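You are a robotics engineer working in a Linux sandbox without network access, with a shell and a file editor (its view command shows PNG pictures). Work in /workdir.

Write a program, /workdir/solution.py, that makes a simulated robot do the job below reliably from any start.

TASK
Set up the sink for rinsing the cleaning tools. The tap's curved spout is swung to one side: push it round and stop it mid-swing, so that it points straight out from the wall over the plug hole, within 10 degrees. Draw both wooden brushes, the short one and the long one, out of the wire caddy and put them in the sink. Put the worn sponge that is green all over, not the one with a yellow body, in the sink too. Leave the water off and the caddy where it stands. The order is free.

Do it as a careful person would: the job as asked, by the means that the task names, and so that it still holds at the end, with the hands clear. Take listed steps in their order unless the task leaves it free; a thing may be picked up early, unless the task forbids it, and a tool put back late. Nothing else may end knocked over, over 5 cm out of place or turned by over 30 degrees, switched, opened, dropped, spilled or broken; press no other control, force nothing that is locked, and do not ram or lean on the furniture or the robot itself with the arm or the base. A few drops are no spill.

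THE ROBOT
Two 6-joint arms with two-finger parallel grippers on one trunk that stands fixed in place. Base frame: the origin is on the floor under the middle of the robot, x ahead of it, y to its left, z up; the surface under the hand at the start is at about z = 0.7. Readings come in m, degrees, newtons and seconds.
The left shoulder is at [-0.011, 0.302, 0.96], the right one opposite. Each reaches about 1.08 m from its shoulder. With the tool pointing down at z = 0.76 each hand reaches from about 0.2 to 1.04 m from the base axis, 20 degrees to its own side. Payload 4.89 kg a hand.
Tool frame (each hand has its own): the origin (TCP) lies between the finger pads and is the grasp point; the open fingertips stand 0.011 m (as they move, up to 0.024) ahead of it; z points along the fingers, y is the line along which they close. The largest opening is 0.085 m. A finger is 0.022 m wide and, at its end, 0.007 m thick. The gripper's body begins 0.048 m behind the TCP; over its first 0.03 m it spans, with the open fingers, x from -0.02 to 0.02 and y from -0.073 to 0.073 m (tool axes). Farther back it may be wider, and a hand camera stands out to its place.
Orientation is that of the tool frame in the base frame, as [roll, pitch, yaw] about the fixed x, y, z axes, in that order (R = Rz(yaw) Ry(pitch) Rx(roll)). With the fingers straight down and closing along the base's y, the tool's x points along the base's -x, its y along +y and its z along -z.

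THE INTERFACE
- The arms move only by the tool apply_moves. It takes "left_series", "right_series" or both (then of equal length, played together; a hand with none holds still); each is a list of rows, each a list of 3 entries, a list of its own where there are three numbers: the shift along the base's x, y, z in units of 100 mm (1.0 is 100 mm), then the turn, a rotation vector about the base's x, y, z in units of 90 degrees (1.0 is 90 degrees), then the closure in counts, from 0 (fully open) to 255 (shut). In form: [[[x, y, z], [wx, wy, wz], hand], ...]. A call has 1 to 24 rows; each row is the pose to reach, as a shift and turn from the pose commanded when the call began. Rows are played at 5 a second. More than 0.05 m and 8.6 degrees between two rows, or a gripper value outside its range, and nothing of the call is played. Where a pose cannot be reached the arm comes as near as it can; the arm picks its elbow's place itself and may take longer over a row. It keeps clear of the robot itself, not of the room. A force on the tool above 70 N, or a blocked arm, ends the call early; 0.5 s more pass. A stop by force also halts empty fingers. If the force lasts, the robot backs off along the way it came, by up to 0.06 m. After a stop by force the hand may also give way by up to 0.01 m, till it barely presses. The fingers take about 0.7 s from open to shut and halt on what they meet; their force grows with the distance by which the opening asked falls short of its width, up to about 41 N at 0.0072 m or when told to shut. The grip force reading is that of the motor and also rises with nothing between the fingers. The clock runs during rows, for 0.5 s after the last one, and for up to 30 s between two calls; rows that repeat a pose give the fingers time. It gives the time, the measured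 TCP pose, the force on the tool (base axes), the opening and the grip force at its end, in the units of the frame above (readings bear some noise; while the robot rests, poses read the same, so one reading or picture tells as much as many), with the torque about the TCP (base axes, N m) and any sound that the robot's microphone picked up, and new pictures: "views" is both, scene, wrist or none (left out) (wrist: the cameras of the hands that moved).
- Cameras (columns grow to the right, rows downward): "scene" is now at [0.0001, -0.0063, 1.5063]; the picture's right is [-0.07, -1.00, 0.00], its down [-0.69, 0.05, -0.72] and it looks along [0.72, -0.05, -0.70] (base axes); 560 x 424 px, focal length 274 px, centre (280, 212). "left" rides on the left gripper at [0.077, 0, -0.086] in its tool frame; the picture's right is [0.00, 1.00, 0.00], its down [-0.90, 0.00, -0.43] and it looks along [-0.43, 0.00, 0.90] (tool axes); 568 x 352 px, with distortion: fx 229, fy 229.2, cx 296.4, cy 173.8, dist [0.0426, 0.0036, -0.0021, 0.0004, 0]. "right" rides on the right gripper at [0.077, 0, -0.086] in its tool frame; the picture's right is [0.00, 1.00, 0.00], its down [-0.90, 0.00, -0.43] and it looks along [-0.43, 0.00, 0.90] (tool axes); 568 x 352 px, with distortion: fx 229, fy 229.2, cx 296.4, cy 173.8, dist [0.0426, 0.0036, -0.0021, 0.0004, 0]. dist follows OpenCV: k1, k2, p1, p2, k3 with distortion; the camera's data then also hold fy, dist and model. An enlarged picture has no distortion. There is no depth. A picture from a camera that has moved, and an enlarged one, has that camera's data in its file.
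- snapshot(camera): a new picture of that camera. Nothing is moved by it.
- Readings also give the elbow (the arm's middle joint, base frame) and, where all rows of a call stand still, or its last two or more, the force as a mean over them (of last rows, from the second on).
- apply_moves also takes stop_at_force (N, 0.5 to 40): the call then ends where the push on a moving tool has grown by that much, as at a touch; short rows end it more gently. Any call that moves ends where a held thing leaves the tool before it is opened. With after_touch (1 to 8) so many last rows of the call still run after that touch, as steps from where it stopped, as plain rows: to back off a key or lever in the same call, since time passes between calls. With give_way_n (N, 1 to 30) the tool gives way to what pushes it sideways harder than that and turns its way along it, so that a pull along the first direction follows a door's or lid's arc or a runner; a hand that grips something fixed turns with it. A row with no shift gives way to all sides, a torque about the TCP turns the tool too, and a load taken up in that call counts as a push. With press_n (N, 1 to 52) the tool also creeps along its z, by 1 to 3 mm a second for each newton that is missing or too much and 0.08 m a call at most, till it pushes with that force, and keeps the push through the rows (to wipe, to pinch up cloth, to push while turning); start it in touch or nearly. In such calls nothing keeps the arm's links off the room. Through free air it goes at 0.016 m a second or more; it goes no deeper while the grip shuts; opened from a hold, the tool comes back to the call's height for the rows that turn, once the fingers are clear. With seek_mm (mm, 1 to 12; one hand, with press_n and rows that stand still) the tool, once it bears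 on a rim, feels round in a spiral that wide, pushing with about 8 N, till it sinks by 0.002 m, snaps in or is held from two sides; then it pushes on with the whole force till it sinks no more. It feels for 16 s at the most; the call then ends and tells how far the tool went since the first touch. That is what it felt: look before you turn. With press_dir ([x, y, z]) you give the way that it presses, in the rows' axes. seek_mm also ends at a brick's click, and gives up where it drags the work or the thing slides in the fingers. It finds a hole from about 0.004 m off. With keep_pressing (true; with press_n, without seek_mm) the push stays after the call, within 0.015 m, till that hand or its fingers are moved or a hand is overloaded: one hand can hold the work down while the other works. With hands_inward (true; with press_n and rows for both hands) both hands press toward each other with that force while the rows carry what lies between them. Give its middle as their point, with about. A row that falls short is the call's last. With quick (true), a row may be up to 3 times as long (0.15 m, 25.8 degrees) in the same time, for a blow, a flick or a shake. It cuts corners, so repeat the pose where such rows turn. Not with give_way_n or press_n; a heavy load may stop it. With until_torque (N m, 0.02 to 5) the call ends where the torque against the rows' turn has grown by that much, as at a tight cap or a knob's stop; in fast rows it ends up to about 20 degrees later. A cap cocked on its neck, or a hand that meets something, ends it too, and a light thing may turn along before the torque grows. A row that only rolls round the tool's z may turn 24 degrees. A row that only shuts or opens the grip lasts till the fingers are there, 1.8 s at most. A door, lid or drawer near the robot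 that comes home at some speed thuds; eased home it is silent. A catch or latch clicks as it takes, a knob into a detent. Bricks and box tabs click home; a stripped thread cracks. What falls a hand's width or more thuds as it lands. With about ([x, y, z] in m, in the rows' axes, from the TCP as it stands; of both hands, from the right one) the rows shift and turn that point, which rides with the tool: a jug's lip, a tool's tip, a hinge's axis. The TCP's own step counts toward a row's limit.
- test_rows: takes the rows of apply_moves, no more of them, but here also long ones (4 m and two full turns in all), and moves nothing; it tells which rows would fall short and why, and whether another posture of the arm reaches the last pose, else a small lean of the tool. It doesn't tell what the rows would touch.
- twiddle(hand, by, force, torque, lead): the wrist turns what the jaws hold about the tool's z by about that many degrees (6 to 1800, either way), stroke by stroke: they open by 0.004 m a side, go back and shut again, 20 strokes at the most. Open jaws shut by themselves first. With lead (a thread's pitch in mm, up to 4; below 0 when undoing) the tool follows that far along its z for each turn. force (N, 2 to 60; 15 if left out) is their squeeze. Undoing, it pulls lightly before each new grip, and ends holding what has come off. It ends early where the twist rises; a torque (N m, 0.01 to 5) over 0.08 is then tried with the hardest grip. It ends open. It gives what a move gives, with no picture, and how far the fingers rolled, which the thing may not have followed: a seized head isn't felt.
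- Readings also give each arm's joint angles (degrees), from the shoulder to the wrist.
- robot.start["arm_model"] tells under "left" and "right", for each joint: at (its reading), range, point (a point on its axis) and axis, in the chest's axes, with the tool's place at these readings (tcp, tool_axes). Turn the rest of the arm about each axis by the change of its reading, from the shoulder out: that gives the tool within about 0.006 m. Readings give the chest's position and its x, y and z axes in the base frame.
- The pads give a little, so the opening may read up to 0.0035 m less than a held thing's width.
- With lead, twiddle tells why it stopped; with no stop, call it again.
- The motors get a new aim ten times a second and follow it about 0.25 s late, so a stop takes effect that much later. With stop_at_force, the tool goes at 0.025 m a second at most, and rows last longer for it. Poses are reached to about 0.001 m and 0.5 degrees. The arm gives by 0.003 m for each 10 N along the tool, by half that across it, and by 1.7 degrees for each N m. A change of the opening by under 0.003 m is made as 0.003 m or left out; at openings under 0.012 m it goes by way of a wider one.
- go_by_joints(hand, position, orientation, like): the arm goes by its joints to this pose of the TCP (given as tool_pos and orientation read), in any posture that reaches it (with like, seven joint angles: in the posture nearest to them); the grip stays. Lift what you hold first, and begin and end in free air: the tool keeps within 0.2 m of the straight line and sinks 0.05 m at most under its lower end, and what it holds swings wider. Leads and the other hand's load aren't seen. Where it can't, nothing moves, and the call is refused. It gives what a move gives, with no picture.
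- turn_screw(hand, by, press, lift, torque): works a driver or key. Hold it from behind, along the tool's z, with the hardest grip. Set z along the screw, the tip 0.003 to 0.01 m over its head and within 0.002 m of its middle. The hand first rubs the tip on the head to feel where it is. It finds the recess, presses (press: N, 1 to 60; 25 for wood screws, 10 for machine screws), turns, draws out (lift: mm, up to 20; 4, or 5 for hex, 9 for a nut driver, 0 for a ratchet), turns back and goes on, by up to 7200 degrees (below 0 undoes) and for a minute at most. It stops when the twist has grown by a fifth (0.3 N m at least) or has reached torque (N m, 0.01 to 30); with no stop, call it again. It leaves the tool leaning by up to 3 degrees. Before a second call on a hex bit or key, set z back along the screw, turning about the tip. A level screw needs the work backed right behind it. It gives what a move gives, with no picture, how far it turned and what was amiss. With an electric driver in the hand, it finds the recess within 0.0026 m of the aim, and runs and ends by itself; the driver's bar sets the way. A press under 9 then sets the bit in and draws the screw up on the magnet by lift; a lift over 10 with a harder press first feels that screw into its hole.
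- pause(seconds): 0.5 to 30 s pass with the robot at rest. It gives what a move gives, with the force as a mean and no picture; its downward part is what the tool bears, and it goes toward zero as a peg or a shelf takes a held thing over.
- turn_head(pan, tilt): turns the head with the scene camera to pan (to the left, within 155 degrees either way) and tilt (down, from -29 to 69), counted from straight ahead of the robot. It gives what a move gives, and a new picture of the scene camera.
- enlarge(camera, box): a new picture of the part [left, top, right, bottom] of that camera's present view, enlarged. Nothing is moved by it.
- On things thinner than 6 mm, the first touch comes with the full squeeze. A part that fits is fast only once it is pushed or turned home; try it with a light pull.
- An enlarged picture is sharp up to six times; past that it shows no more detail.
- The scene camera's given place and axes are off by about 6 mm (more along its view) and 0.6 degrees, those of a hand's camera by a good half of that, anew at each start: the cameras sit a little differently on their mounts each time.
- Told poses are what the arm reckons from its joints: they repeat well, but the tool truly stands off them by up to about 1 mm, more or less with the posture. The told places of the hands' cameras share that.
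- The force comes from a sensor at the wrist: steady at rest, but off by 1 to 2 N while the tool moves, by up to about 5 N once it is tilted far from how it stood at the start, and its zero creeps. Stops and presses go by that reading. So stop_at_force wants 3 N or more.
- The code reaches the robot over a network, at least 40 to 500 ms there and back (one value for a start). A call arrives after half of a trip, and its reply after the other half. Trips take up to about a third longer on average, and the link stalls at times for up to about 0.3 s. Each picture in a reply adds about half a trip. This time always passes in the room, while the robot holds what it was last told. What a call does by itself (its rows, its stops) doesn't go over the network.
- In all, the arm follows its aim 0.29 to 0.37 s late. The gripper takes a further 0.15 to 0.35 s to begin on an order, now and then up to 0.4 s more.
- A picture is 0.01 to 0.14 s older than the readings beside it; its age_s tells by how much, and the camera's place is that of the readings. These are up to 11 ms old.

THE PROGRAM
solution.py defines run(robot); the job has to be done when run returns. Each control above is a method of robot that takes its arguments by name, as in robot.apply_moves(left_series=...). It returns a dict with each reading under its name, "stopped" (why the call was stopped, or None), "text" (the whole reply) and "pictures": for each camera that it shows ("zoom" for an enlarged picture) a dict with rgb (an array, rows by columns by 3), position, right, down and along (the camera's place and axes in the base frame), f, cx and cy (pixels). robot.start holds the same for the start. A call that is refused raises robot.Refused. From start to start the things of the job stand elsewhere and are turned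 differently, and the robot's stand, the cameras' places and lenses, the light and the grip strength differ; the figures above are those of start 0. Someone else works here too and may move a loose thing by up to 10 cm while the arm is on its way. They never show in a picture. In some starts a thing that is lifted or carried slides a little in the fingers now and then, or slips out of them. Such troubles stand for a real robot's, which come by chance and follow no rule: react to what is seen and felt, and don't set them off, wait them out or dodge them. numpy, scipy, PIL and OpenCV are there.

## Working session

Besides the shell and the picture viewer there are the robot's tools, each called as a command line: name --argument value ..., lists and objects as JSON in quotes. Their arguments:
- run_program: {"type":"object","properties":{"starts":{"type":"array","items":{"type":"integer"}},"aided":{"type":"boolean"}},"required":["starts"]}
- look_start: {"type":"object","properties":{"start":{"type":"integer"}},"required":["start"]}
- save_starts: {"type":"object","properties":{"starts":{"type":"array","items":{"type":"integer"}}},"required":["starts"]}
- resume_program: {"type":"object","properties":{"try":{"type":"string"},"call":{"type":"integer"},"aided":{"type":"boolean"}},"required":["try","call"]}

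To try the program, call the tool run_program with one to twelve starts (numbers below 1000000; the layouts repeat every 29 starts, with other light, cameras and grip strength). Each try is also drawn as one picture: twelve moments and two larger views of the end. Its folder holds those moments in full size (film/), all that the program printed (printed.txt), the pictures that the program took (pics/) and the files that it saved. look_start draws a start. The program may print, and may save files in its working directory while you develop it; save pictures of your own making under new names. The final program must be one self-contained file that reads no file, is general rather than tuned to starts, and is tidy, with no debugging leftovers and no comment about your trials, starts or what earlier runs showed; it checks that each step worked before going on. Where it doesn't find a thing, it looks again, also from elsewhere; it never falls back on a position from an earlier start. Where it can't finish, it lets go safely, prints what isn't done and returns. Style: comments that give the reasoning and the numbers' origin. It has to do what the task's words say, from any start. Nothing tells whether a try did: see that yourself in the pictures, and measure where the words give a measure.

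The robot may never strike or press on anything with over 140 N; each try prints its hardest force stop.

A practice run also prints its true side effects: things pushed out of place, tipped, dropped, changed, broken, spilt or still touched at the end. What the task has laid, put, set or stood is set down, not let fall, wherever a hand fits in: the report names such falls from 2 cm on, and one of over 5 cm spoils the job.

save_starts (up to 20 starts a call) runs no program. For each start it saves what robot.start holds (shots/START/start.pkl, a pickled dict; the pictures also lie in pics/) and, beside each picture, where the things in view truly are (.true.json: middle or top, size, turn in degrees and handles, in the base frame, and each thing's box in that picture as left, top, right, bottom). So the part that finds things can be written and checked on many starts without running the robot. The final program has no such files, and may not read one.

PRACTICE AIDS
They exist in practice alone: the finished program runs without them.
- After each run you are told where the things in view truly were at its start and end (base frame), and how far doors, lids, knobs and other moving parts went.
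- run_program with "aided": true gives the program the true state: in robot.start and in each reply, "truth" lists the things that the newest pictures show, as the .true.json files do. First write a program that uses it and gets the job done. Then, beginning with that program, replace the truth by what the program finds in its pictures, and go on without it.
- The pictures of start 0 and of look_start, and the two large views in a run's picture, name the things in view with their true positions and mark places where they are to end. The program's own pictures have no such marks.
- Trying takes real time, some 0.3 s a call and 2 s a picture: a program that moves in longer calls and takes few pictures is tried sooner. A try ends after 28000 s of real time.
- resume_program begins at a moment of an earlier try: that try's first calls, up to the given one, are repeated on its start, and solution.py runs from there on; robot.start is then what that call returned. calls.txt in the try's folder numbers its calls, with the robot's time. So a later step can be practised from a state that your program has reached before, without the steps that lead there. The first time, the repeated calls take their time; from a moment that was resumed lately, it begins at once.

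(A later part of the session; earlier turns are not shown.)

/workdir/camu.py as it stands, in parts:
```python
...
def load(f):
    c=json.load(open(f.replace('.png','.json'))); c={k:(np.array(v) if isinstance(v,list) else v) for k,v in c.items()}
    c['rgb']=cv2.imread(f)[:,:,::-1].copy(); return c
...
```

run_program --starts '[616,617,618,619,620,5137,28461,73902,150777,412093,655310,908124]' --aided false

```text
start 616: the program ran to its end; ended at 188 s after 96 calls; force stops 0; side effects: none; picture: runs/024_start616/film.png
truly, at the start (base frame, m): tap spout middle [0.708, -0.207, 1.193], turned to 50.0 degrees (shut 0.0, open 55.0); wooden dish brush middle [0.81, -0.31, 1.03], turned 146.0 degrees; sink bowl top [0.513, -0.135, 0.7], turned -90.0 degrees; coconut fibre pot brush middle [0.762, -0.315, 1.004], turned 130.0 degrees; worn stained sponge middle [0.701, 0.323, 0.916]
truly, at the end (base frame, m): tap spout middle [0.673, -0.131, 1.193], turned to -0.6 degrees (shut 0.0, open 55.0); wooden dish brush middle [0.466, -0.255, 0.721], turned 178.0 degrees; sink bowl top [0.513, -0.135, 0.7], turned -90.0 degrees; coconut fibre pot brush middle [0.485, -0.35, 0.732], turned 53.0 degrees; worn stained sponge middle [0.473, 0.03, 0.716]; dish cloth middle [0.383, 0.522, 0.912], its own corners [[0.352, 0.561, 0.901], [0.326, 0.47, 0.901], [0.456, 0.45, 0.901], [0.478, 0.655, 0.904]], 32% lying open; soap pump middle [0.791, -0.424, 1.051], slid to -0.0 (shut 0.0, open 0.011); tap lever middle [0.782, -0.22, 1.033], turned to 0.0 degrees (shut 0.0, open 18.0); pump collar middle [0.798, -0.424, 0.985], turned -91.0 degrees; tap heat hub middle [0.77, -0.195, 0.997], turned to -0.0 degrees (shut 0.0, open 70.0); clip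 jaw middle [0.722, -0.384, 0.924], turned to -0.0 degrees (shut -20.0, open 24.0)
truly, parts that move: tap spout turns from 0 (shut) to 55 (open) degrees: 50 at the start, -0.6 to 50 on the way, -0.6 at the end; soap pump slides from 0 (shut) to 11 (open) mm: -0 at the start, -0 to -0 on the way, -0 at the end; tap lever turns from 0 (shut) to 18 (open) degrees: 0 at the start, 0 to 0 on the way, 0 at the end; tap heat hub turns from 0 (shut) to 70 (open) degrees: -0 at the start, -0 to -0 on the way, -0 at the end; clip jaw turns from -20 (shut) to 24 (open) degrees: -0 at the start, -0 to -0 on the way, -0 at the end; right sink cupboard door turns from 0 (shut) to 108 (open) degrees: 0 at the start, 0 to 0 on the way, 0 at the end; dishwasher wall switch turns from -10 (shut) to 10 (open) degrees: 10 at the start, 10 to 10 on the way, 10 at the end; left sink cupboard door turns from 0 (shut) to 108 (open) degrees: 0 at the start, 0 to 0 on the way, 0 at the end

start 617: the program ran to its end; ended at 170 s after 95 calls; force stops 0; side effects: none; picture: runs/024_start617/film.png
truly, at the start (base frame, m): tap spout middle [0.708, -0.207, 1.193], turned to 50.0 degrees (shut 0.0, open 55.0); wooden dish brush middle [0.81, -0.31, 1.03], turned 146.0 degrees; sink bowl top [0.513, -0.135, 0.7], turned -90.0 degrees; coconut fibre pot brush middle [0.762, -0.315, 1.004], turned 130.0 degrees; worn stained sponge middle [0.572, 0.31, 0.916]
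truly, at the end (base frame, m): tap spout middle [0.673, -0.132, 1.193], turned to -0.1 degrees (shut 0.0, open 55.0); wooden dish brush middle [0.467, -0.257, 0.721], turned 180.0 degrees; sink bowl top [0.513, -0.135, 0.7], turned -90.0 degrees; coconut fibre pot brush middle [0.487, -0.352, 0.732], turned 51.0 degrees; worn stained sponge middle [0.471, 0.026, 0.716]; dish cloth middle [0.383, 0.522, 0.912], its own corners [[0.352, 0.561, 0.901], [0.326, 0.47, 0.901], [0.456, 0.45, 0.901], [0.478, 0.655, 0.904]], 32% lying open; soap pump middle [0.791, -0.424, 1.051], slid to -0.0 (shut 0.0, open 0.011); tap lever middle [0.782, -0.22, 1.033], turned to 0.0 degrees (shut 0.0, open 18.0); pump collar middle [0.798, -0.424, 0.985], turned -91.0 degrees; tap heat hub middle [0.77, -0.195, 0.997], turned to -0.0 degrees (shut 0.0, open 70.0); clip jaw middle [0.722, -0.384, 0.924], turned to -0.0 degrees (shut -20.0, open 24.0)
truly, parts that move: tap spout turns from 0 (shut) to 55 (open) degrees: 50 at the start, -0.1 to 50 on the way, -0.1 at the end; soap pump slides from 0 (shut) to 11 (open) mm: -0 at the start, -0 to -0 on the way, -0 at the end; tap lever turns from 0 (shut) to 18 (open) degrees: 0 at the start, 0 to 0 on the way, 0 at the end; tap heat hub turns from 0 (shut) to 70 (open) degrees: -0 at the start, -0 to -0 on the way, -0 at the end; clip jaw turns from -20 (shut) to 24 (open) degrees: -0 at the start, -0 to -0 on the way, -0 at the end; right sink cupboard door turns from 0 (shut) to 108 (open) degrees: 0 at the start, 0 to 0 on the way, 0 at the end; dishwasher wall switch turns from -10 (shut) to 10 (open) degrees: 10 at the start, 10 to 10 on the way, 10 at the end; left sink cupboard door turns from 0 (shut) to 108 (open) degrees: 0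 at the start, 0 to 0 on the way, 0 at the end

start 618: the program ran to its end; ended at 190 s after 98 calls; force stops 0; side effects: none; picture: runs/024_start618/film.png
truly, at the start (base frame, m): tap spout middle [0.708, -0.157, 1.193], turned to 50.0 degrees (shut 0.0, open 55.0); wooden dish brush middle [0.81, -0.26, 1.03], turned 146.0 degrees; sink bowl top [0.513, -0.085, 0.7], turned -90.0 degrees; coconut fibre pot brush middle [0.762, -0.265, 1.004], turned 130.0 degrees; worn stained sponge middle [0.581, 0.384, 0.916]
truly, at the end (base frame, m): tap spout middle [0.673, -0.081, 1.193], turned to -0.8 degrees (shut 0.0, open 55.0); wooden dish brush middle [0.459, -0.202, 0.721], turned 178.0 degrees; sink bowl top [0.513, -0.085, 0.7], turned -90.0 degrees; coconut fibre pot brush middle [0.481, -0.299, 0.732], turned 52.0 degrees; worn stained sponge middle [0.481, 0.079, 0.716]; soap pump middle [0.79, -0.373, 1.051], slid to -0.0 (shut 0.0, open 0.011); pump collar middle [0.797, -0.373, 0.985], turned -89.0 degrees; tap lever middle [0.782, -0.17, 1.033], turned to 0.0 degrees (shut 0.0, open 18.0); clip jaw middle [0.722, -0.335, 0.923], turned to -0.0 degrees (shut -20.0, open 24.0); dish cloth middle [0.383, 0.572, 0.912], its own corners [[0.352, 0.611, 0.901], [0.326, 0.52, 0.901], [0.456, 0.5, 0.901], [0.478, 0.705, 0.904]], 32% lying open
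truly, parts that move: tap spout turns from 0 (shut) to 55 (open) degrees: 50 at the start, -0.8 to 50 on the way, -0.8 at the end; soap pump slides from 0 (shut) to 11 (open) mm: -0 at the start, -0 to -0 on the way, -0 at the end; tap lever turns from 0 (shut) to 18 (open) degrees: 0 at the start, 0 to 0 on the way, 0 at the end; tap heat hub turns from 0 (shut) to 70 (open) degrees: -0 at the start, -0 to -0 on the way, -0 at the end; clip jaw turns from -20 (shut) to 24 (open) degrees: -0 at the start, -0 to -0 on the way, -0 at the end; right sink cupboard door turns from 0 (shut) to 108 (open) degrees: 0 at the start, 0 to 0 on the way, 0 at the end; dishwasher wall switch turns from -10 (shut) to 10 (open) degrees: 10 at the start, 10 to 10 on the way, 10 at the end; left sink cupboard door turns from 0 (shut) to 108 (open) degrees: 0 at the start, 0 to 0 on the way, 0 at the end

start 619: the program ran to its end; ended at 206 s after 96 calls; force stops 0; side effects: none; picture: runs/024_start619/film.png
truly, at the start (base frame, m): tap spout middle [0.708, -0.207, 1.193], turned to 50.0 degrees (shut 0.0, open 55.0); wooden dish brush middle [0.81, -0.31, 1.03], turned 146.0 degrees; sink bowl top [0.513, -0.135, 0.7], turned -90.0 degrees; coconut fibre pot brush middle [0.762, -0.315, 1.004], turned 130.0 degrees; worn stained sponge middle [0.361, 0.332, 0.916]
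truly, at the end (base frame, m): tap spout middle [0.673, -0.133, 1.193], turned to 0.2 degrees (shut 0.0, open 55.0); wooden dish brush middle [0.46, -0.26, 0.721], turned 178.0 degrees; sink bowl top [0.513, -0.135, 0.7], turned -90.0 degrees; coconut fibre pot brush middle [0.486, -0.354, 0.732], turned 56.0 degrees; worn stained sponge middle [0.475, 0.03, 0.716]; dish cloth middle [0.383, 0.522, 0.912], its own corners [[0.352, 0.561, 0.901], [0.326, 0.47, 0.901], [0.456, 0.45, 0.901], [0.478, 0.655, 0.904]], 32% lying open; soap pump middle [0.791, -0.423, 1.051], slid to -0.0 (shut 0.0, open 0.011); tap lever middle [0.782, -0.22, 1.033], turned to 0.0 degrees (shut 0.0, open 18.0); pump collar middle [0.798, -0.424, 0.985], turned -91.0 degrees; tap heat hub middle [0.77, -0.195, 0.997], turned to -0.0 degrees (shut 0.0, open 70.0); clip jaw middle [0.722, -0.384, 0.924], turned to -0.0 degrees (shut -20.0, open 24.0)
truly, parts that move: tap spout turns from 0 (shut) to 55 (open) degrees: 50 at the start, 0.2 to 50 on the way, 0.2 at the end; soap pump slides from 0 (shut) to 11 (open) mm: -0 at the start, -0 to -0 on the way, -0 at the end; tap lever turns from 0 (shut) to 18 (open) degrees: 0 at the start, 0 to 0 on the way, 0 at the end; tap heat hub turns from 0 (shut) to 70 (open) degrees: -0 at the start, -0 to -0 on the way, -0 at the end; clip jaw turns from -20 (shut) to 24 (open) degrees: -0 at the start, -0 to -0 on the way, -0 at the end; right sink cupboard door turns from 0 (shut) to 108 (open) degrees: 0 at the start, 0 to 0 on the way, 0 at the end; left sink cupboard door turns from 0 (shut) to 108 (open) degrees: 0 at the start, 0 to 0 on the way, 0 at the end

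start 620: the program ran to its end; ended at 177 s after 96 calls; force stops 0; side effects: none; picture: runs/024_start620/film.png
truly, at the start (base frame, m): tap spout middle [0.708, -0.157, 1.193], turned to 50.0 degrees (shut 0.0, open 55.0); wooden dish brush middle [0.81, -0.26, 1.03], turned 146.0 degrees; sink bowl top [0.513, -0.085, 0.7], turned -90.0 degrees; coconut fibre pot brush middle [0.762, -0.265, 1.004], turned 130.0 degrees; worn stained sponge middle [0.587, 0.4, 0.916]
truly, at the end (base frame, m): tap spout middle [0.673, -0.084, 1.193], turned to 0.9 degrees (shut 0.0, open 55.0); wooden dish brush middle [0.465, -0.209, 0.721], turned 179.0 degrees; sink bowl top [0.513, -0.085, 0.7], turned -90.0 degrees; coconut fibre pot brush middle [0.488, -0.308, 0.732], turned 56.0 degrees; worn stained sponge middle [0.473, 0.075, 0.716]; soap pump middle [0.79, -0.373, 1.051], slid to -0.0 (shut 0.0, open 0.011); pump collar middle [0.797, -0.374, 0.985], turned -90.0 degrees; tap lever middle [0.782, -0.17, 1.033], turned to 0.0 degrees (shut 0.0, open 18.0); clip jaw middle [0.722, -0.335, 0.923], turned to -0.0 degrees (shut -20.0, open 24.0); dish cloth middle [0.383, 0.572, 0.912], its own corners [[0.352, 0.611, 0.901], [0.326, 0.52, 0.901], [0.456, 0.5, 0.901], [0.478, 0.705, 0.904]], 32% lying open
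truly, parts that move: tap spout turns from 0 (shut) to 55 (open) degrees: 50 at the start, 0.9 to 50 on the way, 0.9 at the end; soap pump slides from 0 (shut) to 11 (open) mm: -0 at the start, -0 to -0 on the way, -0 at the end; tap lever turns from 0 (shut) to 18 (open) degrees: 0 at the start, 0 to 0 on the way, 0 at the end; tap heat hub turns from 0 (shut) to 70 (open) degrees: -0 at the start, -0 to -0 on the way, -0 at the end; clip jaw turns from -20 (shut) to 24 (open) degrees: -0 at the start, -0 to -0 on the way, -0 at the end; right sink cupboard door turns from 0 (shut) to 108 (open) degrees: 0 at the start, 0 to 0 on the way, 0 at the end; dishwasher wall switch turns from -10 (shut) to 10 (open) degrees: 10 at the start, 10 to 10 on the way, 10 at the end; left sink cupboard door turns from 0 (shut) to 108 (open) degrees: 0 at the start, 0 to 0 on the way, 0 at the end

start 5137: the program ran to its end; ended at 212 s after 101 calls; force stops 0; side effects: none; picture: runs/024_start5137/film.png
truly, at the start (base frame, m): tap spout middle [0.708, -0.207, 1.193], turned to 50.0 degrees (shut 0.0, open 55.0); wooden dish brush middle [0.81, -0.31, 1.03], turned 146.0 degrees; sink bowl top [0.513, -0.135, 0.7], turned -90.0 degrees; coconut fibre pot brush middle [0.762, -0.315, 1.004], turned 130.0 degrees; worn stained sponge middle [0.507, 0.35, 0.916]; soap pump middle [0.791, -0.424, 1.051], slid to -0.0 (shut 0.0, open 0.011); tap lever middle [0.782, -0.22, 1.033], turned to 0.0 degrees (shut 0.0, open 18.0); pump collar middle [0.798, -0.424, 0.985], turned -91.0 degrees; clip jaw middle [0.723, -0.384, 0.924], turned to -0.0 degrees (shut -20.0, open 24.0); tap heat hub middle [0.77, -0.195, 0.997], turned to -0.0 degrees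 (shut 0.0, open 70.0); wire hanging clip middle [0.747, -0.383, 0.935], turned -90.0 degrees
truly, at the end (base frame, m): tap spout middle [0.673, -0.13, 1.193], turned to -1.3 degrees (shut 0.0, open 55.0); wooden dish brush middle [0.463, -0.249, 0.721], turned 179.0 degrees; sink bowl top [0.513, -0.135, 0.7], turned -90.0 degrees; coconut fibre pot brush middle [0.481, -0.347, 0.732], turned 50.0 degrees; worn stained sponge middle [0.481, 0.032, 0.716]; dish cloth middle [0.383, 0.522, 0.912], its own corners [[0.352, 0.561, 0.901], [0.326, 0.47, 0.901], [0.456, 0.45, 0.901], [0.478, 0.655, 0.904]], 32% lying open; soap pump middle [0.79, -0.423, 1.051], slid to -0.0 (shut 0.0, open 0.011); tap lever middle [0.782, -0.22, 1.033], turned to 0.0 degrees (shut 0.0, open 18.0); pump collar middle [0.797, -0.424, 0.985], turned -90.0 degrees; tap heat hub middle [0.77, -0.195, 0.997], turned to -0.0 degrees (shut 0.0, open 70.0); clip jaw middle [0.722, -0.385, 0.923], turned to -0.0 degrees (shut -20.0, open 24.0)
truly, parts that move: tap spout turns from 0 (shut) to 55 (open) degrees: 50 at the start, -1.3 to 50 on the way, -1.3 at the end; soap pump slides from 0 (shut) to 11 (open) mm: -0 at the start, -0 to -0 on the way, -0 at the end; tap lever turns from 0 (shut) to 18 (open) degrees: 0 at the start, 0 to 0 on the way, 0 at the end; clip jaw turns from -20 (shut) to 24 (open) degrees: -0 at the start, -0 to -0 on the way, -0 at the end; tap heat hub turns from 0 (shut) to 70 (open) degrees: -0 at the start, -0 to -0 on the way, -0 at the end; right sink cupboard door turns from 0 (shut) to 108 (open) degrees: 0 at the start, 0 to 0 on the way, 0 at the end; dishwasher wall switch turns from -10 (shut) to 10 (open) degrees: 10 at the start, 10 to 10 on the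 way, 10 at the end; left sink cupboard door turns from 0 (shut) to 108 (open) degrees: 0 at the start, 0 to 0 on the way, 0 at the end

start 28461: the program ran to its end; ended at 183 s after 96 calls; force stops 0; side effects: none; picture: runs/024_start28461/film.png
truly, at the start (base frame, m): tap spout middle [0.708, -0.157, 1.193], turned to 50.0 degrees (shut 0.0, open 55.0); wooden dish brush middle [0.81, -0.26, 1.03], turned 146.0 degrees; sink bowl top [0.513, -0.085, 0.7], turned -90.0 degrees; coconut fibre pot brush middle [0.762, -0.265, 1.004], turned 130.0 degrees; worn stained sponge middle [0.299, 0.414, 0.916]; tap lever middle [0.782, -0.17, 1.033], turned to 0.0 degrees (shut 0.0, open 18.0)
truly, at the end (base frame, m): tap spout middle [0.673, -0.083, 1.193], turned to 0.3 degrees (shut 0.0, open 55.0); wooden dish brush middle [0.465, -0.213, 0.721], turned 177.0 degrees; sink bowl top [0.513, -0.085, 0.7], turned -90.0 degrees; coconut fibre pot brush middle [0.484, -0.303, 0.732], turned 54.0 degrees; worn stained sponge middle [0.473, 0.076, 0.716]; soap pump middle [0.791, -0.374, 1.051], slid to -0.0 (shut 0.0, open 0.011); pump collar middle [0.798, -0.374, 0.985], turned -91.0 degrees; tap lever middle [0.782, -0.17, 1.033], turned to 0.0 degrees (shut 0.0, open 18.0); clip jaw middle [0.722, -0.334, 0.924], turned to -0.0 degrees (shut -20.0, open 24.0); dish cloth middle [0.383, 0.572, 0.912], its own corners [[0.352, 0.611, 0.901], [0.326, 0.52, 0.901], [0.456, 0.5, 0.901], [0.478, 0.705, 0.904]], 32% lying open
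truly, parts that move: tap spout turns from 0 (shut) to 55 (open) degrees: 50 at the start, 0.3 to 50 on the way, 0.3 at the end; tap lever turns from 0 (shut) to 18 (open) degrees: 0 at the start, 0 to 0 on the way, 0 at the end; soap pump slides from 0 (shut) to 11 (open) mm: -0 at the start, -0 to -0 on the way, -0 at the end; tap heat hub turns from 0 (shut) to 70 (open) degrees: -0 at the start, -0 to -0 on the way, -0 at the end; clip jaw turns from -20 (shut) to 24 (open) degrees: -0 at the start, -0 to -0 on the way, -0 at the end; right sink cupboard door turns from 0 (shut) to 108 (open) degrees: 0 at the start, 0 to 0 on the way, 0 at the end; dishwasher program dial turns from 0 (shut) to 240 (open) degrees: 0 at the start, 0 to 0 on the way, 0 at the end; left sink cupboard door turns from 0 (shut) to 108 (open) degrees: 0 at the start, 0 to 0 on the way, 0 at the end

start 73902: the program ran to its end; ended at 178 s after 95 calls; force stops 0; side effects: none; picture: runs/024_start73902/film.png
truly, at the start (base frame, m): tap spout middle [0.708, -0.207, 1.193], turned to 50.0 degrees (shut 0.0, open 55.0); wooden dish brush middle [0.81, -0.31, 1.03], turned 146.0 degrees; sink bowl top [0.513, -0.135, 0.7], turned -90.0 degrees; coconut fibre pot brush middle [0.762, -0.315, 1.004], turned 130.0 degrees; worn stained sponge middle [0.361, 0.332, 0.916]
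truly, at the end (base frame, m): tap spout middle [0.673, -0.132, 1.193], turned to -0.4 degrees (shut 0.0, open 55.0); wooden dish brush middle [0.466, -0.255, 0.721], turned 180.0 degrees; sink bowl top [0.513, -0.135, 0.7], turned -90.0 degrees; coconut fibre pot brush middle [0.48, -0.35, 0.732], turned 52.0 degrees; worn stained sponge middle [0.477, 0.029, 0.716]; dish cloth middle [0.383, 0.522, 0.912], its own corners [[0.352, 0.561, 0.901], [0.326, 0.47, 0.901], [0.456, 0.45, 0.901], [0.478, 0.655, 0.904]], 32% lying open; soap pump middle [0.791, -0.423, 1.051], slid to -0.0 (shut 0.0, open 0.011); tap lever middle [0.782, -0.22, 1.033], turned to 0.0 degrees (shut 0.0, open 18.0); pump collar middle [0.798, -0.424, 0.985], turned -91.0 degrees; tap heat hub middle [0.77, -0.195, 0.997], turned to -0.0 degrees (shut 0.0, open 70.0); clip jaw middle [0.722, -0.384, 0.924], turned to -0.0 degrees (shut -20.0, open 24.0)
truly, parts that move: tap spout turns from 0 (shut) to 55 (open) degrees: 50 at the start, -0.4 to 50 on the way, -0.4 at the end; soap pump slides from 0 (shut) to 11 (open) mm: -0 at the start, -0 to -0 on the way, -0 at the end; tap lever turns from 0 (shut) to 18 (open) degrees: 0 at the start, 0 to 0 on the way, 0 at the end; tap heat hub turns from 0 (shut) to 70 (open) degrees: -0 at the start, -0 to -0 on the way, -0 at the end; clip jaw turns from -20 (shut) to 24 (open) degrees: -0 at the start, -0 to -0 on the way, -0 at the end; right sink cupboard door turns from 0 (shut) to 108 (open) degrees: 0 at the start, 0 to 0 on the way, 0 at the end; dishwasher program dial turns from 0 (shut) to 240 (open) degrees: 0 at the start, 0 to 0 on the way, 0 at the end; left sink cupboard door turns from 0 (shut) to 108 (open) degrees: 0 at the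 start, 0 to 0 on the way, 0 at the end

start 150777: the program ran to its end; ended at 211 s after 96 calls; force stops 0; side effects: none; picture: runs/024_start150777/film.png
truly, at the start (base frame, m): tap spout middle [0.708, -0.207, 1.193], turned to 50.0 degrees (shut 0.0, open 55.0); wooden dish brush middle [0.81, -0.31, 1.03], turned 146.0 degrees; sink bowl top [0.513, -0.135, 0.7], turned -90.0 degrees; coconut fibre pot brush middle [0.762, -0.315, 1.004], turned 130.0 degrees; worn stained sponge middle [0.323, 0.334, 0.916]
truly, at the end (base frame, m): tap spout middle [0.673, -0.132, 1.193], turned to -0.2 degrees (shut 0.0, open 55.0); wooden dish brush middle [0.463, -0.252, 0.721], turned -179.0 degrees; sink bowl top [0.513, -0.135, 0.7], turned -90.0 degrees; coconut fibre pot brush middle [0.488, -0.353, 0.732], turned 54.0 degrees; worn stained sponge middle [0.477, 0.031, 0.716]; soap pump middle [0.791, -0.423, 1.051], slid to -0.0 (shut 0.0, open 0.011); dish cloth middle [0.383, 0.522, 0.912], its own corners [[0.352, 0.561, 0.901], [0.326, 0.47, 0.901], [0.456, 0.45, 0.901], [0.478, 0.655, 0.904]], 32% lying open; tap lever middle [0.782, -0.22, 1.033], turned to 0.0 degrees (shut 0.0, open 18.0); pump collar middle [0.798, -0.424, 0.985], turned -91.0 degrees; tap heat hub middle [0.77, -0.195, 0.997], turned to -0.0 degrees (shut 0.0, open 70.0); clip jaw middle [0.722, -0.384, 0.924], turned to -0.0 degrees (shut -20.0, open 24.0)
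truly, parts that move: tap spout turns from 0 (shut) to 55 (open) degrees: 50 at the start, -0.2 to 50 on the way, -0.2 at the end; soap pump slides from 0 (shut) to 11 (open) mm: -0 at the start, -0 to -0 on the way, -0 at the end; tap lever turns from 0 (shut) to 18 (open) degrees: 0 at the start, 0 to 0 on the way, 0 at the end; tap heat hub turns from 0 (shut) to 70 (open) degrees: -0 at the start, -0 to -0 on the way, -0 at the end; clip jaw turns from -20 (shut) to 24 (open) degrees: -0 at the start, -0 to -0 on the way, -0 at the end; right sink cupboard door turns from 0 (shut) to 108 (open) degrees: 0 at the start, 0 to 0 on the way, 0 at the end; dishwasher program dial turns from 0 (shut) to 240 (open) degrees: 0 at the start, 0 to 0 on the way, 0 at the end; left sink cupboard door turns from 0 (shut) to 108 (open) degrees: 0 at the start, 0 to 0 on the way, 0 at the end

start 412093: the program ran to its end; ended at 177 s after 96 calls; force stops 0; side effects: none; picture: runs/024_start412093/film.png
truly, at the start (base frame, m): tap spout middle [0.708, -0.207, 1.193], turned to 50.0 degrees (shut 0.0, open 55.0); wooden dish brush middle [0.81, -0.31, 1.03], turned 146.0 degrees; sink bowl top [0.513, -0.135, 0.7], turned -90.0 degrees; coconut fibre pot brush middle [0.762, -0.315, 1.004], turned 130.0 degrees; worn stained sponge middle [0.401, 0.345, 0.916]
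truly, at the end (base frame, m): tap spout middle [0.673, -0.134, 1.193], turned to 1.0 degrees (shut 0.0, open 55.0); wooden dish brush middle [0.466, -0.26, 0.721], turned -179.0 degrees; sink bowl top [0.513, -0.135, 0.7], turned -90.0 degrees; coconut fibre pot brush middle [0.489, -0.355, 0.732], turned 52.0 degrees; worn stained sponge middle [0.474, 0.025, 0.716]; dish cloth middle [0.383, 0.522, 0.912], its own corners [[0.352, 0.561, 0.901], [0.326, 0.47, 0.901], [0.456, 0.45, 0.901], [0.478, 0.655, 0.904]], 32% lying open; soap pump middle [0.791, -0.424, 1.051], slid to -0.0 (shut 0.0, open 0.011); tap lever middle [0.782, -0.22, 1.033], turned to 0.0 degrees (shut 0.0, open 18.0); pump collar middle [0.798, -0.424, 0.985], turned -91.0 degrees; tap heat hub middle [0.77, -0.195, 0.997], turned to -0.0 degrees (shut 0.0, open 70.0); clip jaw middle [0.723, -0.384, 0.924], turned to -0.0 degrees (shut -20.0, open 24.0)
truly, parts that move: tap spout turns from 0 (shut) to 55 (open) degrees: 50 at the start, 1 to 50 on the way, 1 at the end; soap pump slides from 0 (shut) to 11 (open) mm: -0 at the start, -0 to -0 on the way, -0 at the end; tap lever turns from 0 (shut) to 18 (open) degrees: 0 at the start, 0 to 0 on the way, 0 at the end; tap heat hub turns from 0 (shut) to 70 (open) degrees: -0 at the start, -0 to -0 on the way, -0 at the end; clip jaw turns from -20 (shut) to 24 (open) degrees: -0 at the start, -0 to -0 on the way, -0 at the end; right sink cupboard door turns from 0 (shut) to 108 (open) degrees: 0 at the start, 0 to 0 on the way, 0 at the end; dishwasher program dial turns from 0 (shut) to 240 (open) degrees: 0 at the start, 0 to 0 on the way, 0 at the end; left sink cupboard door turns from 0 (shut) to 108 (open) degrees: 0 at the start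, 0 to 0 on the way, 0 at the end

start 655310: the program ran to its end; ended at 186 s after 99 calls; force stops 0; side effects: none; picture: runs/024_start655310/film.png
truly, at the start (base frame, m): tap spout middle [0.708, -0.157, 1.193], turned to 50.0 degrees (shut 0.0, open 55.0); wooden dish brush middle [0.81, -0.26, 1.03], turned 146.0 degrees; sink bowl top [0.513, -0.085, 0.7], turned -90.0 degrees; coconut fibre pot brush middle [0.762, -0.265, 1.004], turned 130.0 degrees; worn stained sponge middle [0.427, 0.405, 0.916]
truly, at the end (base frame, m): tap spout middle [0.673, -0.082, 1.193], turned to -0.2 degrees (shut 0.0, open 55.0); wooden dish brush middle [0.465, -0.205, 0.721], turned -180.0 degrees; sink bowl top [0.513, -0.085, 0.7], turned -90.0 degrees; coconut fibre pot brush middle [0.485, -0.304, 0.732], turned 55.0 degrees; worn stained sponge middle [0.478, 0.074, 0.716]; soap pump middle [0.789, -0.374, 1.051], slid to -0.0 (shut 0.0, open 0.011); pump collar middle [0.796, -0.374, 0.985], turned -89.0 degrees; tap lever middle [0.782, -0.17, 1.033], turned to 0.0 degrees (shut 0.0, open 18.0); clip jaw middle [0.721, -0.336, 0.922], turned to -0.0 degrees (shut -20.0, open 24.0); dish cloth middle [0.383, 0.572, 0.912], its own corners [[0.352, 0.611, 0.901], [0.326, 0.52, 0.901], [0.456, 0.5, 0.901], [0.478, 0.705, 0.904]], 32% lying open
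truly, parts that move: tap spout turns from 0 (shut) to 55 (open) degrees: 50 at the start, -0.2 to 50 on the way, -0.2 at the end; soap pump slides from 0 (shut) to 11 (open) mm: -0 at the start, -0 to -0 on the way, -0 at the end; tap lever turns from 0 (shut) to 18 (open) degrees: 0 at the start, 0 to 0 on the way, 0 at the end; tap heat hub turns from 0 (shut) to 70 (open) degrees: -0 at the start, -0 to -0 on the way, -0 at the end; clip jaw turns from -20 (shut) to 24 (open) degrees: -0 at the start, -0 to -0 on the way, -0 at the end; right sink cupboard door turns from 0 (shut) to 108 (open) degrees: 0 at the start, 0 to 0 on the way, 0 at the end; dishwasher program dial turns from 0 (shut) to 240 (open) degrees: 0 at the start, 0 to 0 on the way, 0 at the end; left sink cupboard door turns from 0 (shut) to 108 (open) degrees: 0 at the start, 0 to 0 on the way, 0 at the end

start 908124: the program ran to its end; ended at 181 s after 95 calls; force stops 0; side effects: none; picture: runs/024_start908124/film.png
truly, at the start (base frame, m): tap spout middle [0.708, -0.207, 1.193], turned to 50.0 degrees (shut 0.0, open 55.0); wooden dish brush middle [0.81, -0.31, 1.03], turned 146.0 degrees; sink bowl top [0.513, -0.135, 0.7], turned -90.0 degrees; coconut fibre pot brush middle [0.762, -0.315, 1.004], turned 130.0 degrees; worn stained sponge middle [0.481, 0.338, 0.916]
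truly, at the end (base frame, m): tap spout middle [0.673, -0.133, 1.193], turned to 0.1 degrees (shut 0.0, open 55.0); wooden dish brush middle [0.468, -0.256, 0.721], turned 180.0 degrees; sink bowl top [0.513, -0.135, 0.7], turned -90.0 degrees; coconut fibre pot brush middle [0.483, -0.353, 0.732], turned 56.0 degrees; worn stained sponge middle [0.476, 0.026, 0.716]; soap pump middle [0.788, -0.422, 1.051], slid to -0.0 (shut 0.0, open 0.011); dish cloth middle [0.383, 0.522, 0.912], its own corners [[0.352, 0.561, 0.901], [0.326, 0.47, 0.901], [0.456, 0.45, 0.901], [0.478, 0.655, 0.904]], 32% lying open; tap lever middle [0.782, -0.22, 1.033], turned to 0.0 degrees (shut 0.0, open 18.0); pump collar middle [0.795, -0.422, 0.985], turned -88.0 degrees; tap heat hub middle [0.77, -0.195, 0.997], turned to -0.0 degrees (shut 0.0, open 70.0)
truly, parts that move: tap spout turns from 0 (shut) to 55 (open) degrees: 50 at the start, 0.1 to 50 on the way, 0.1 at the end; soap pump slides from 0 (shut) to 11 (open) mm: -0 at the start, -0 to -0 on the way, -0 at the end; tap lever turns from 0 (shut) to 18 (open) degrees: 0 at the start, 0 to 0 on the way, 0 at the end; tap heat hub turns from 0 (shut) to 70 (open) degrees: -0 at the start, -0 to -0 on the way, -0 at the end; clip jaw turns from -20 (shut) to 24 (open) degrees: -0 at the start, -0 to -0 on the way, -0 at the end; right sink cupboard door turns from 0 (shut) to 108 (open) degrees: 0 at the start, 0 to 0 on the way, 0 at the end; dishwasher wall switch turns from -10 (shut) to 10 (open) degrees: 10 at the start, 10 to 10 on the way, 10 at the end; left sink cupboard door turns from 0 (shut) to 108 (open) degrees: 0 at the start, 0 to 0 on the way, 0 at the end
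```

```bash
cd /workdir && python3 - <<'EOF'
import json,glob,numpy as np
for r in ('024_start5137','024_start618','024_start655310'):
    print(r, ' '.join(f[-15:-5].split('/')[-1].lstrip('cs/')+':%.2f'%json.load(open(f))['position'][2] for f in sorted(glob.glob(f'runs/{r}/pics/*.json'))[3:]))
EOF
md5sum solution.py runs/022_start592/solution.py runs/024_start908124/solution.py; cat runs/02[234]_*/printed.txt | wc -c; grep -nE "open\(|import|note|truth|start [0-9]|trial run" solution.py
```

```text
024_start5137 003_left:1.30 008_right:1.30 011_scene:1.50 012_scene:1.50 013_scene:1.50 017_right:1.09 019_right:1.09 028_right:1.09 031_right:1.09 036_right:1.03 037_zoom:1.03 039_right:1.03 040_zoom:1.03 044_right:0.98 060_right:1.10 065_right:1.06 066_zoom:1.06 068_right:1.06 069_zoom:1.06 073_right:1.01 087_right:1.10 091_scene:1.50 093_left:1.14 096_left:1.14 099_left:1.07 101_left:1.01 112_left:0.83 117_left:1.10 122_right:1.09 124_right:1.09
024_start618 003_left:1.30 008_right:1.30 011_scene:1.50 015_right:1.09 017_right:1.09 026_right:1.09 029_right:1.09 034_right:1.03 035_zoom:1.03 037_right:1.03 038_zoom:1.03 042_right:0.98 058_right:1.10 063_right:1.06 064_zoom:1.06 066_right:1.06 067_zoom:1.06 071_right:1.01 086_right:1.10 089_scene:1.50 091_left:1.15 094_left:1.15 097_left:1.08 099_left:1.02 109_left:0.83 114_left:1.10 119_right:1.09 121_right:1.09
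024_start655310 003_left:1.30 008_right:1.30 011_scene:1.50 015_right:1.09 017_right:1.09 026_right:1.09 029_right:1.09 034_right:1.03 035_zoom:1.03 037_right:1.03 038_zoom:1.03 042_right:0.98 057_right:1.10 062_right:1.06 063_zoom:1.06 065_right:1.06 066_zoom:1.06 070_right:1.01 085_right:1.10 088_scene:1.50 090_left:1.12 094_left:1.12 096_left:1.05 098_left:0.99 109_left:0.83 114_left:1.10 119_right:1.09 121_right:1.09
3af07387f0a47f9d9b06d279dea4bbf6  solution.py
3af07387f0a47f9d9b06d279dea4bbf6  runs/022_start592/solution.py
3af07387f0a47f9d9b06d279dea4bbf6  runs/024_start908124/solution.py
0
9:from collections import namedtuple
11:import cv2
12:import numpy as np
13:from scipy.spatial.transform import Rotation
```

View /workdir/runs/024_start5137/film.png

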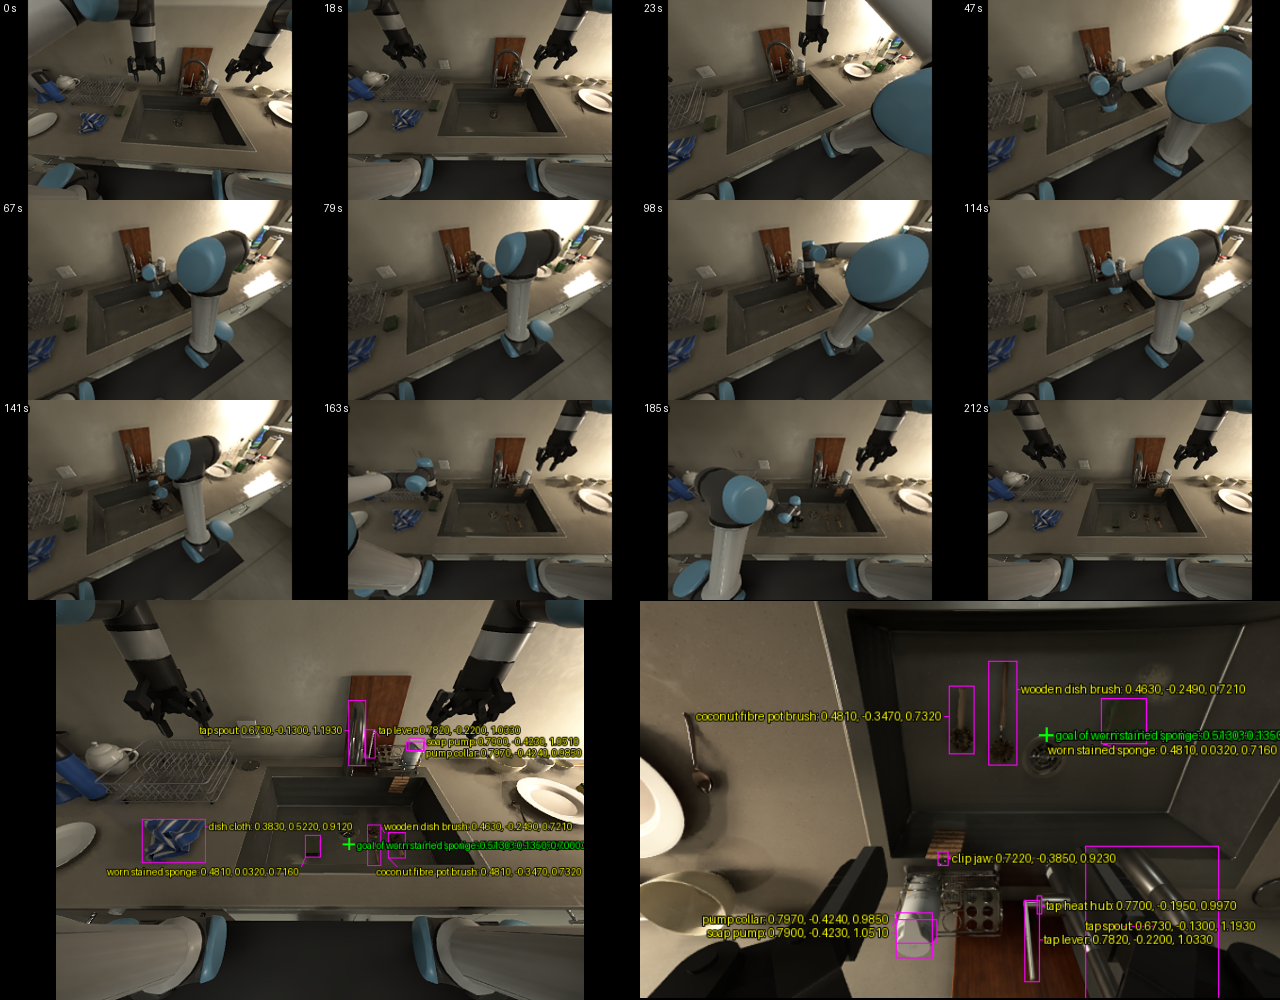

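```bash
cd /workdir && for d in $(ls -d runs/0* | grep -E 'runs/0(0|1[0-5])'); do a=$(ls $d/pics 2>/dev/null | grep -c true); echo "$(basename $d) true:$a calls:$(wc -l < $d/calls.txt) lines:$(wc -l < $d/solution.py) | $(head -c 110 $d/printed.txt | tr '\n' ' ')"; done | grep -vE '^01[23]_' | cut -c1-170 | head -50
```

```text
002_start1 true:0 calls: lines: | 
004_start0 true:0 calls:8 lines:47 | 3.03 times; it has an f, cx and cy of its own {'position': array([ 1.0000e-04, -6.3000e-03,  1.5063e+00]), 'ri
005_start0 true:0 calls:24 lines:56 | STOP stopped in row 9 (right hand): the arm was blocked; the commanded pose is now the measured one STOP stopp
006_start0 true:0 calls:38 lines:65 | pre F [1.6, 0.8, 3.1] w 0.0851 0.0 q1 1.2 [('wooden', [0.81, -0.31, 1.03], 6, 146.0), ('coconu', [0.762, -0.31
007_start1 true:0 calls:42 lines:118 | SWING right -22.6 SWING right -22.6 
007_start12 true:0 calls:42 lines:118 | 
007_start19 true:0 calls:42 lines:118 | 
007_start2 true:0 calls:42 lines:118 | SWING right -22.6 SWING right -22.6 
007_start23 true:0 calls:42 lines:118 | 
007_start5 true:0 calls:42 lines:118 | 
008_start3 true:0 calls:30 lines:557 | Traceback (most recent call last):   File "<frozen runpy>", line 203, in _run_module_as_main   File "<frozen r
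008_start4 true:0 calls:79 lines:557 | 
008_start6 true:0 calls:79 lines:557 | 
008_start7 true:0 calls:81 lines:557 | 
009_start10 true:0 calls:79 lines:569 | 
009_start11 true:0 calls:30 lines:569 | 
009_start13 true:0 calls:79 lines:569 | 
009_start14 true:0 calls:79 lines:569 | 
009_start15 true:0 calls:27 lines:569 | Traceback (most recent call last):   File "<frozen runpy>", line 203, in _run_module_as_main   File "<frozen r
009_start16 true:0 calls:27 lines:569 | Traceback (most recent call last):   File "<frozen runpy>", line 203, in _run_module_as_main   File "<frozen r
009_start17 true:0 calls:81 lines:569 | 
009_start18 true:0 calls:79 lines:569 | 
009_start20 true:0 calls:79 lines:569 | 
009_start3 true:0 calls:81 lines:569 | 
009_start8 true:0 calls:79 lines:569 | 
009_start9 true:0 calls:79 lines:569 | 
010_start13 true:0 calls:105 lines:529 | start [0.472 0.029 0.744] 0.085 [[0.472, 0.017, 0.72]] sideways [0.472 0.03  0.744] 0.085 [[0.473, 0.017, 0.72
011_start11 true:0 calls:93 lines:827 | 
011_start13 true:0 calls:93 lines:827 | 
011_start15 true:0 calls:93 lines:827 | 
011_start16 true:0 calls:93 lines:827 | 
014_start102 true:0 calls:65 lines:818 | start [ 0.76  -0.272  1.007] F [2.4, -1.0, 2.7] rel [1. 6. 3.] 6 [[0.805, -0.317, 0.958], [0.791, -0.374, 1.05
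015_start11 true:0 calls:193 lines:881 | Not done: the short brush is not in the sink (the short brush is neither in the caddy nor in the bowl). 
015_start13 true:0 calls:185 lines:881 | Not done: the long brush is not in the sink (the fingers met something in front of the long brush). 
015_start15 true:0 calls:155 lines:881 | 
015_start16 true:0 calls:169 lines:881 | Not done: the short brush is not in the sink (the fingers met something in front of the short brush). bash: runs/002_start1/calls.txt: No such file or directory
bash: runs/002_start1/solution.py: No such file or directory
head: cannot open 'runs/002_start1/printed.txt' for reading: No such file or directory
```

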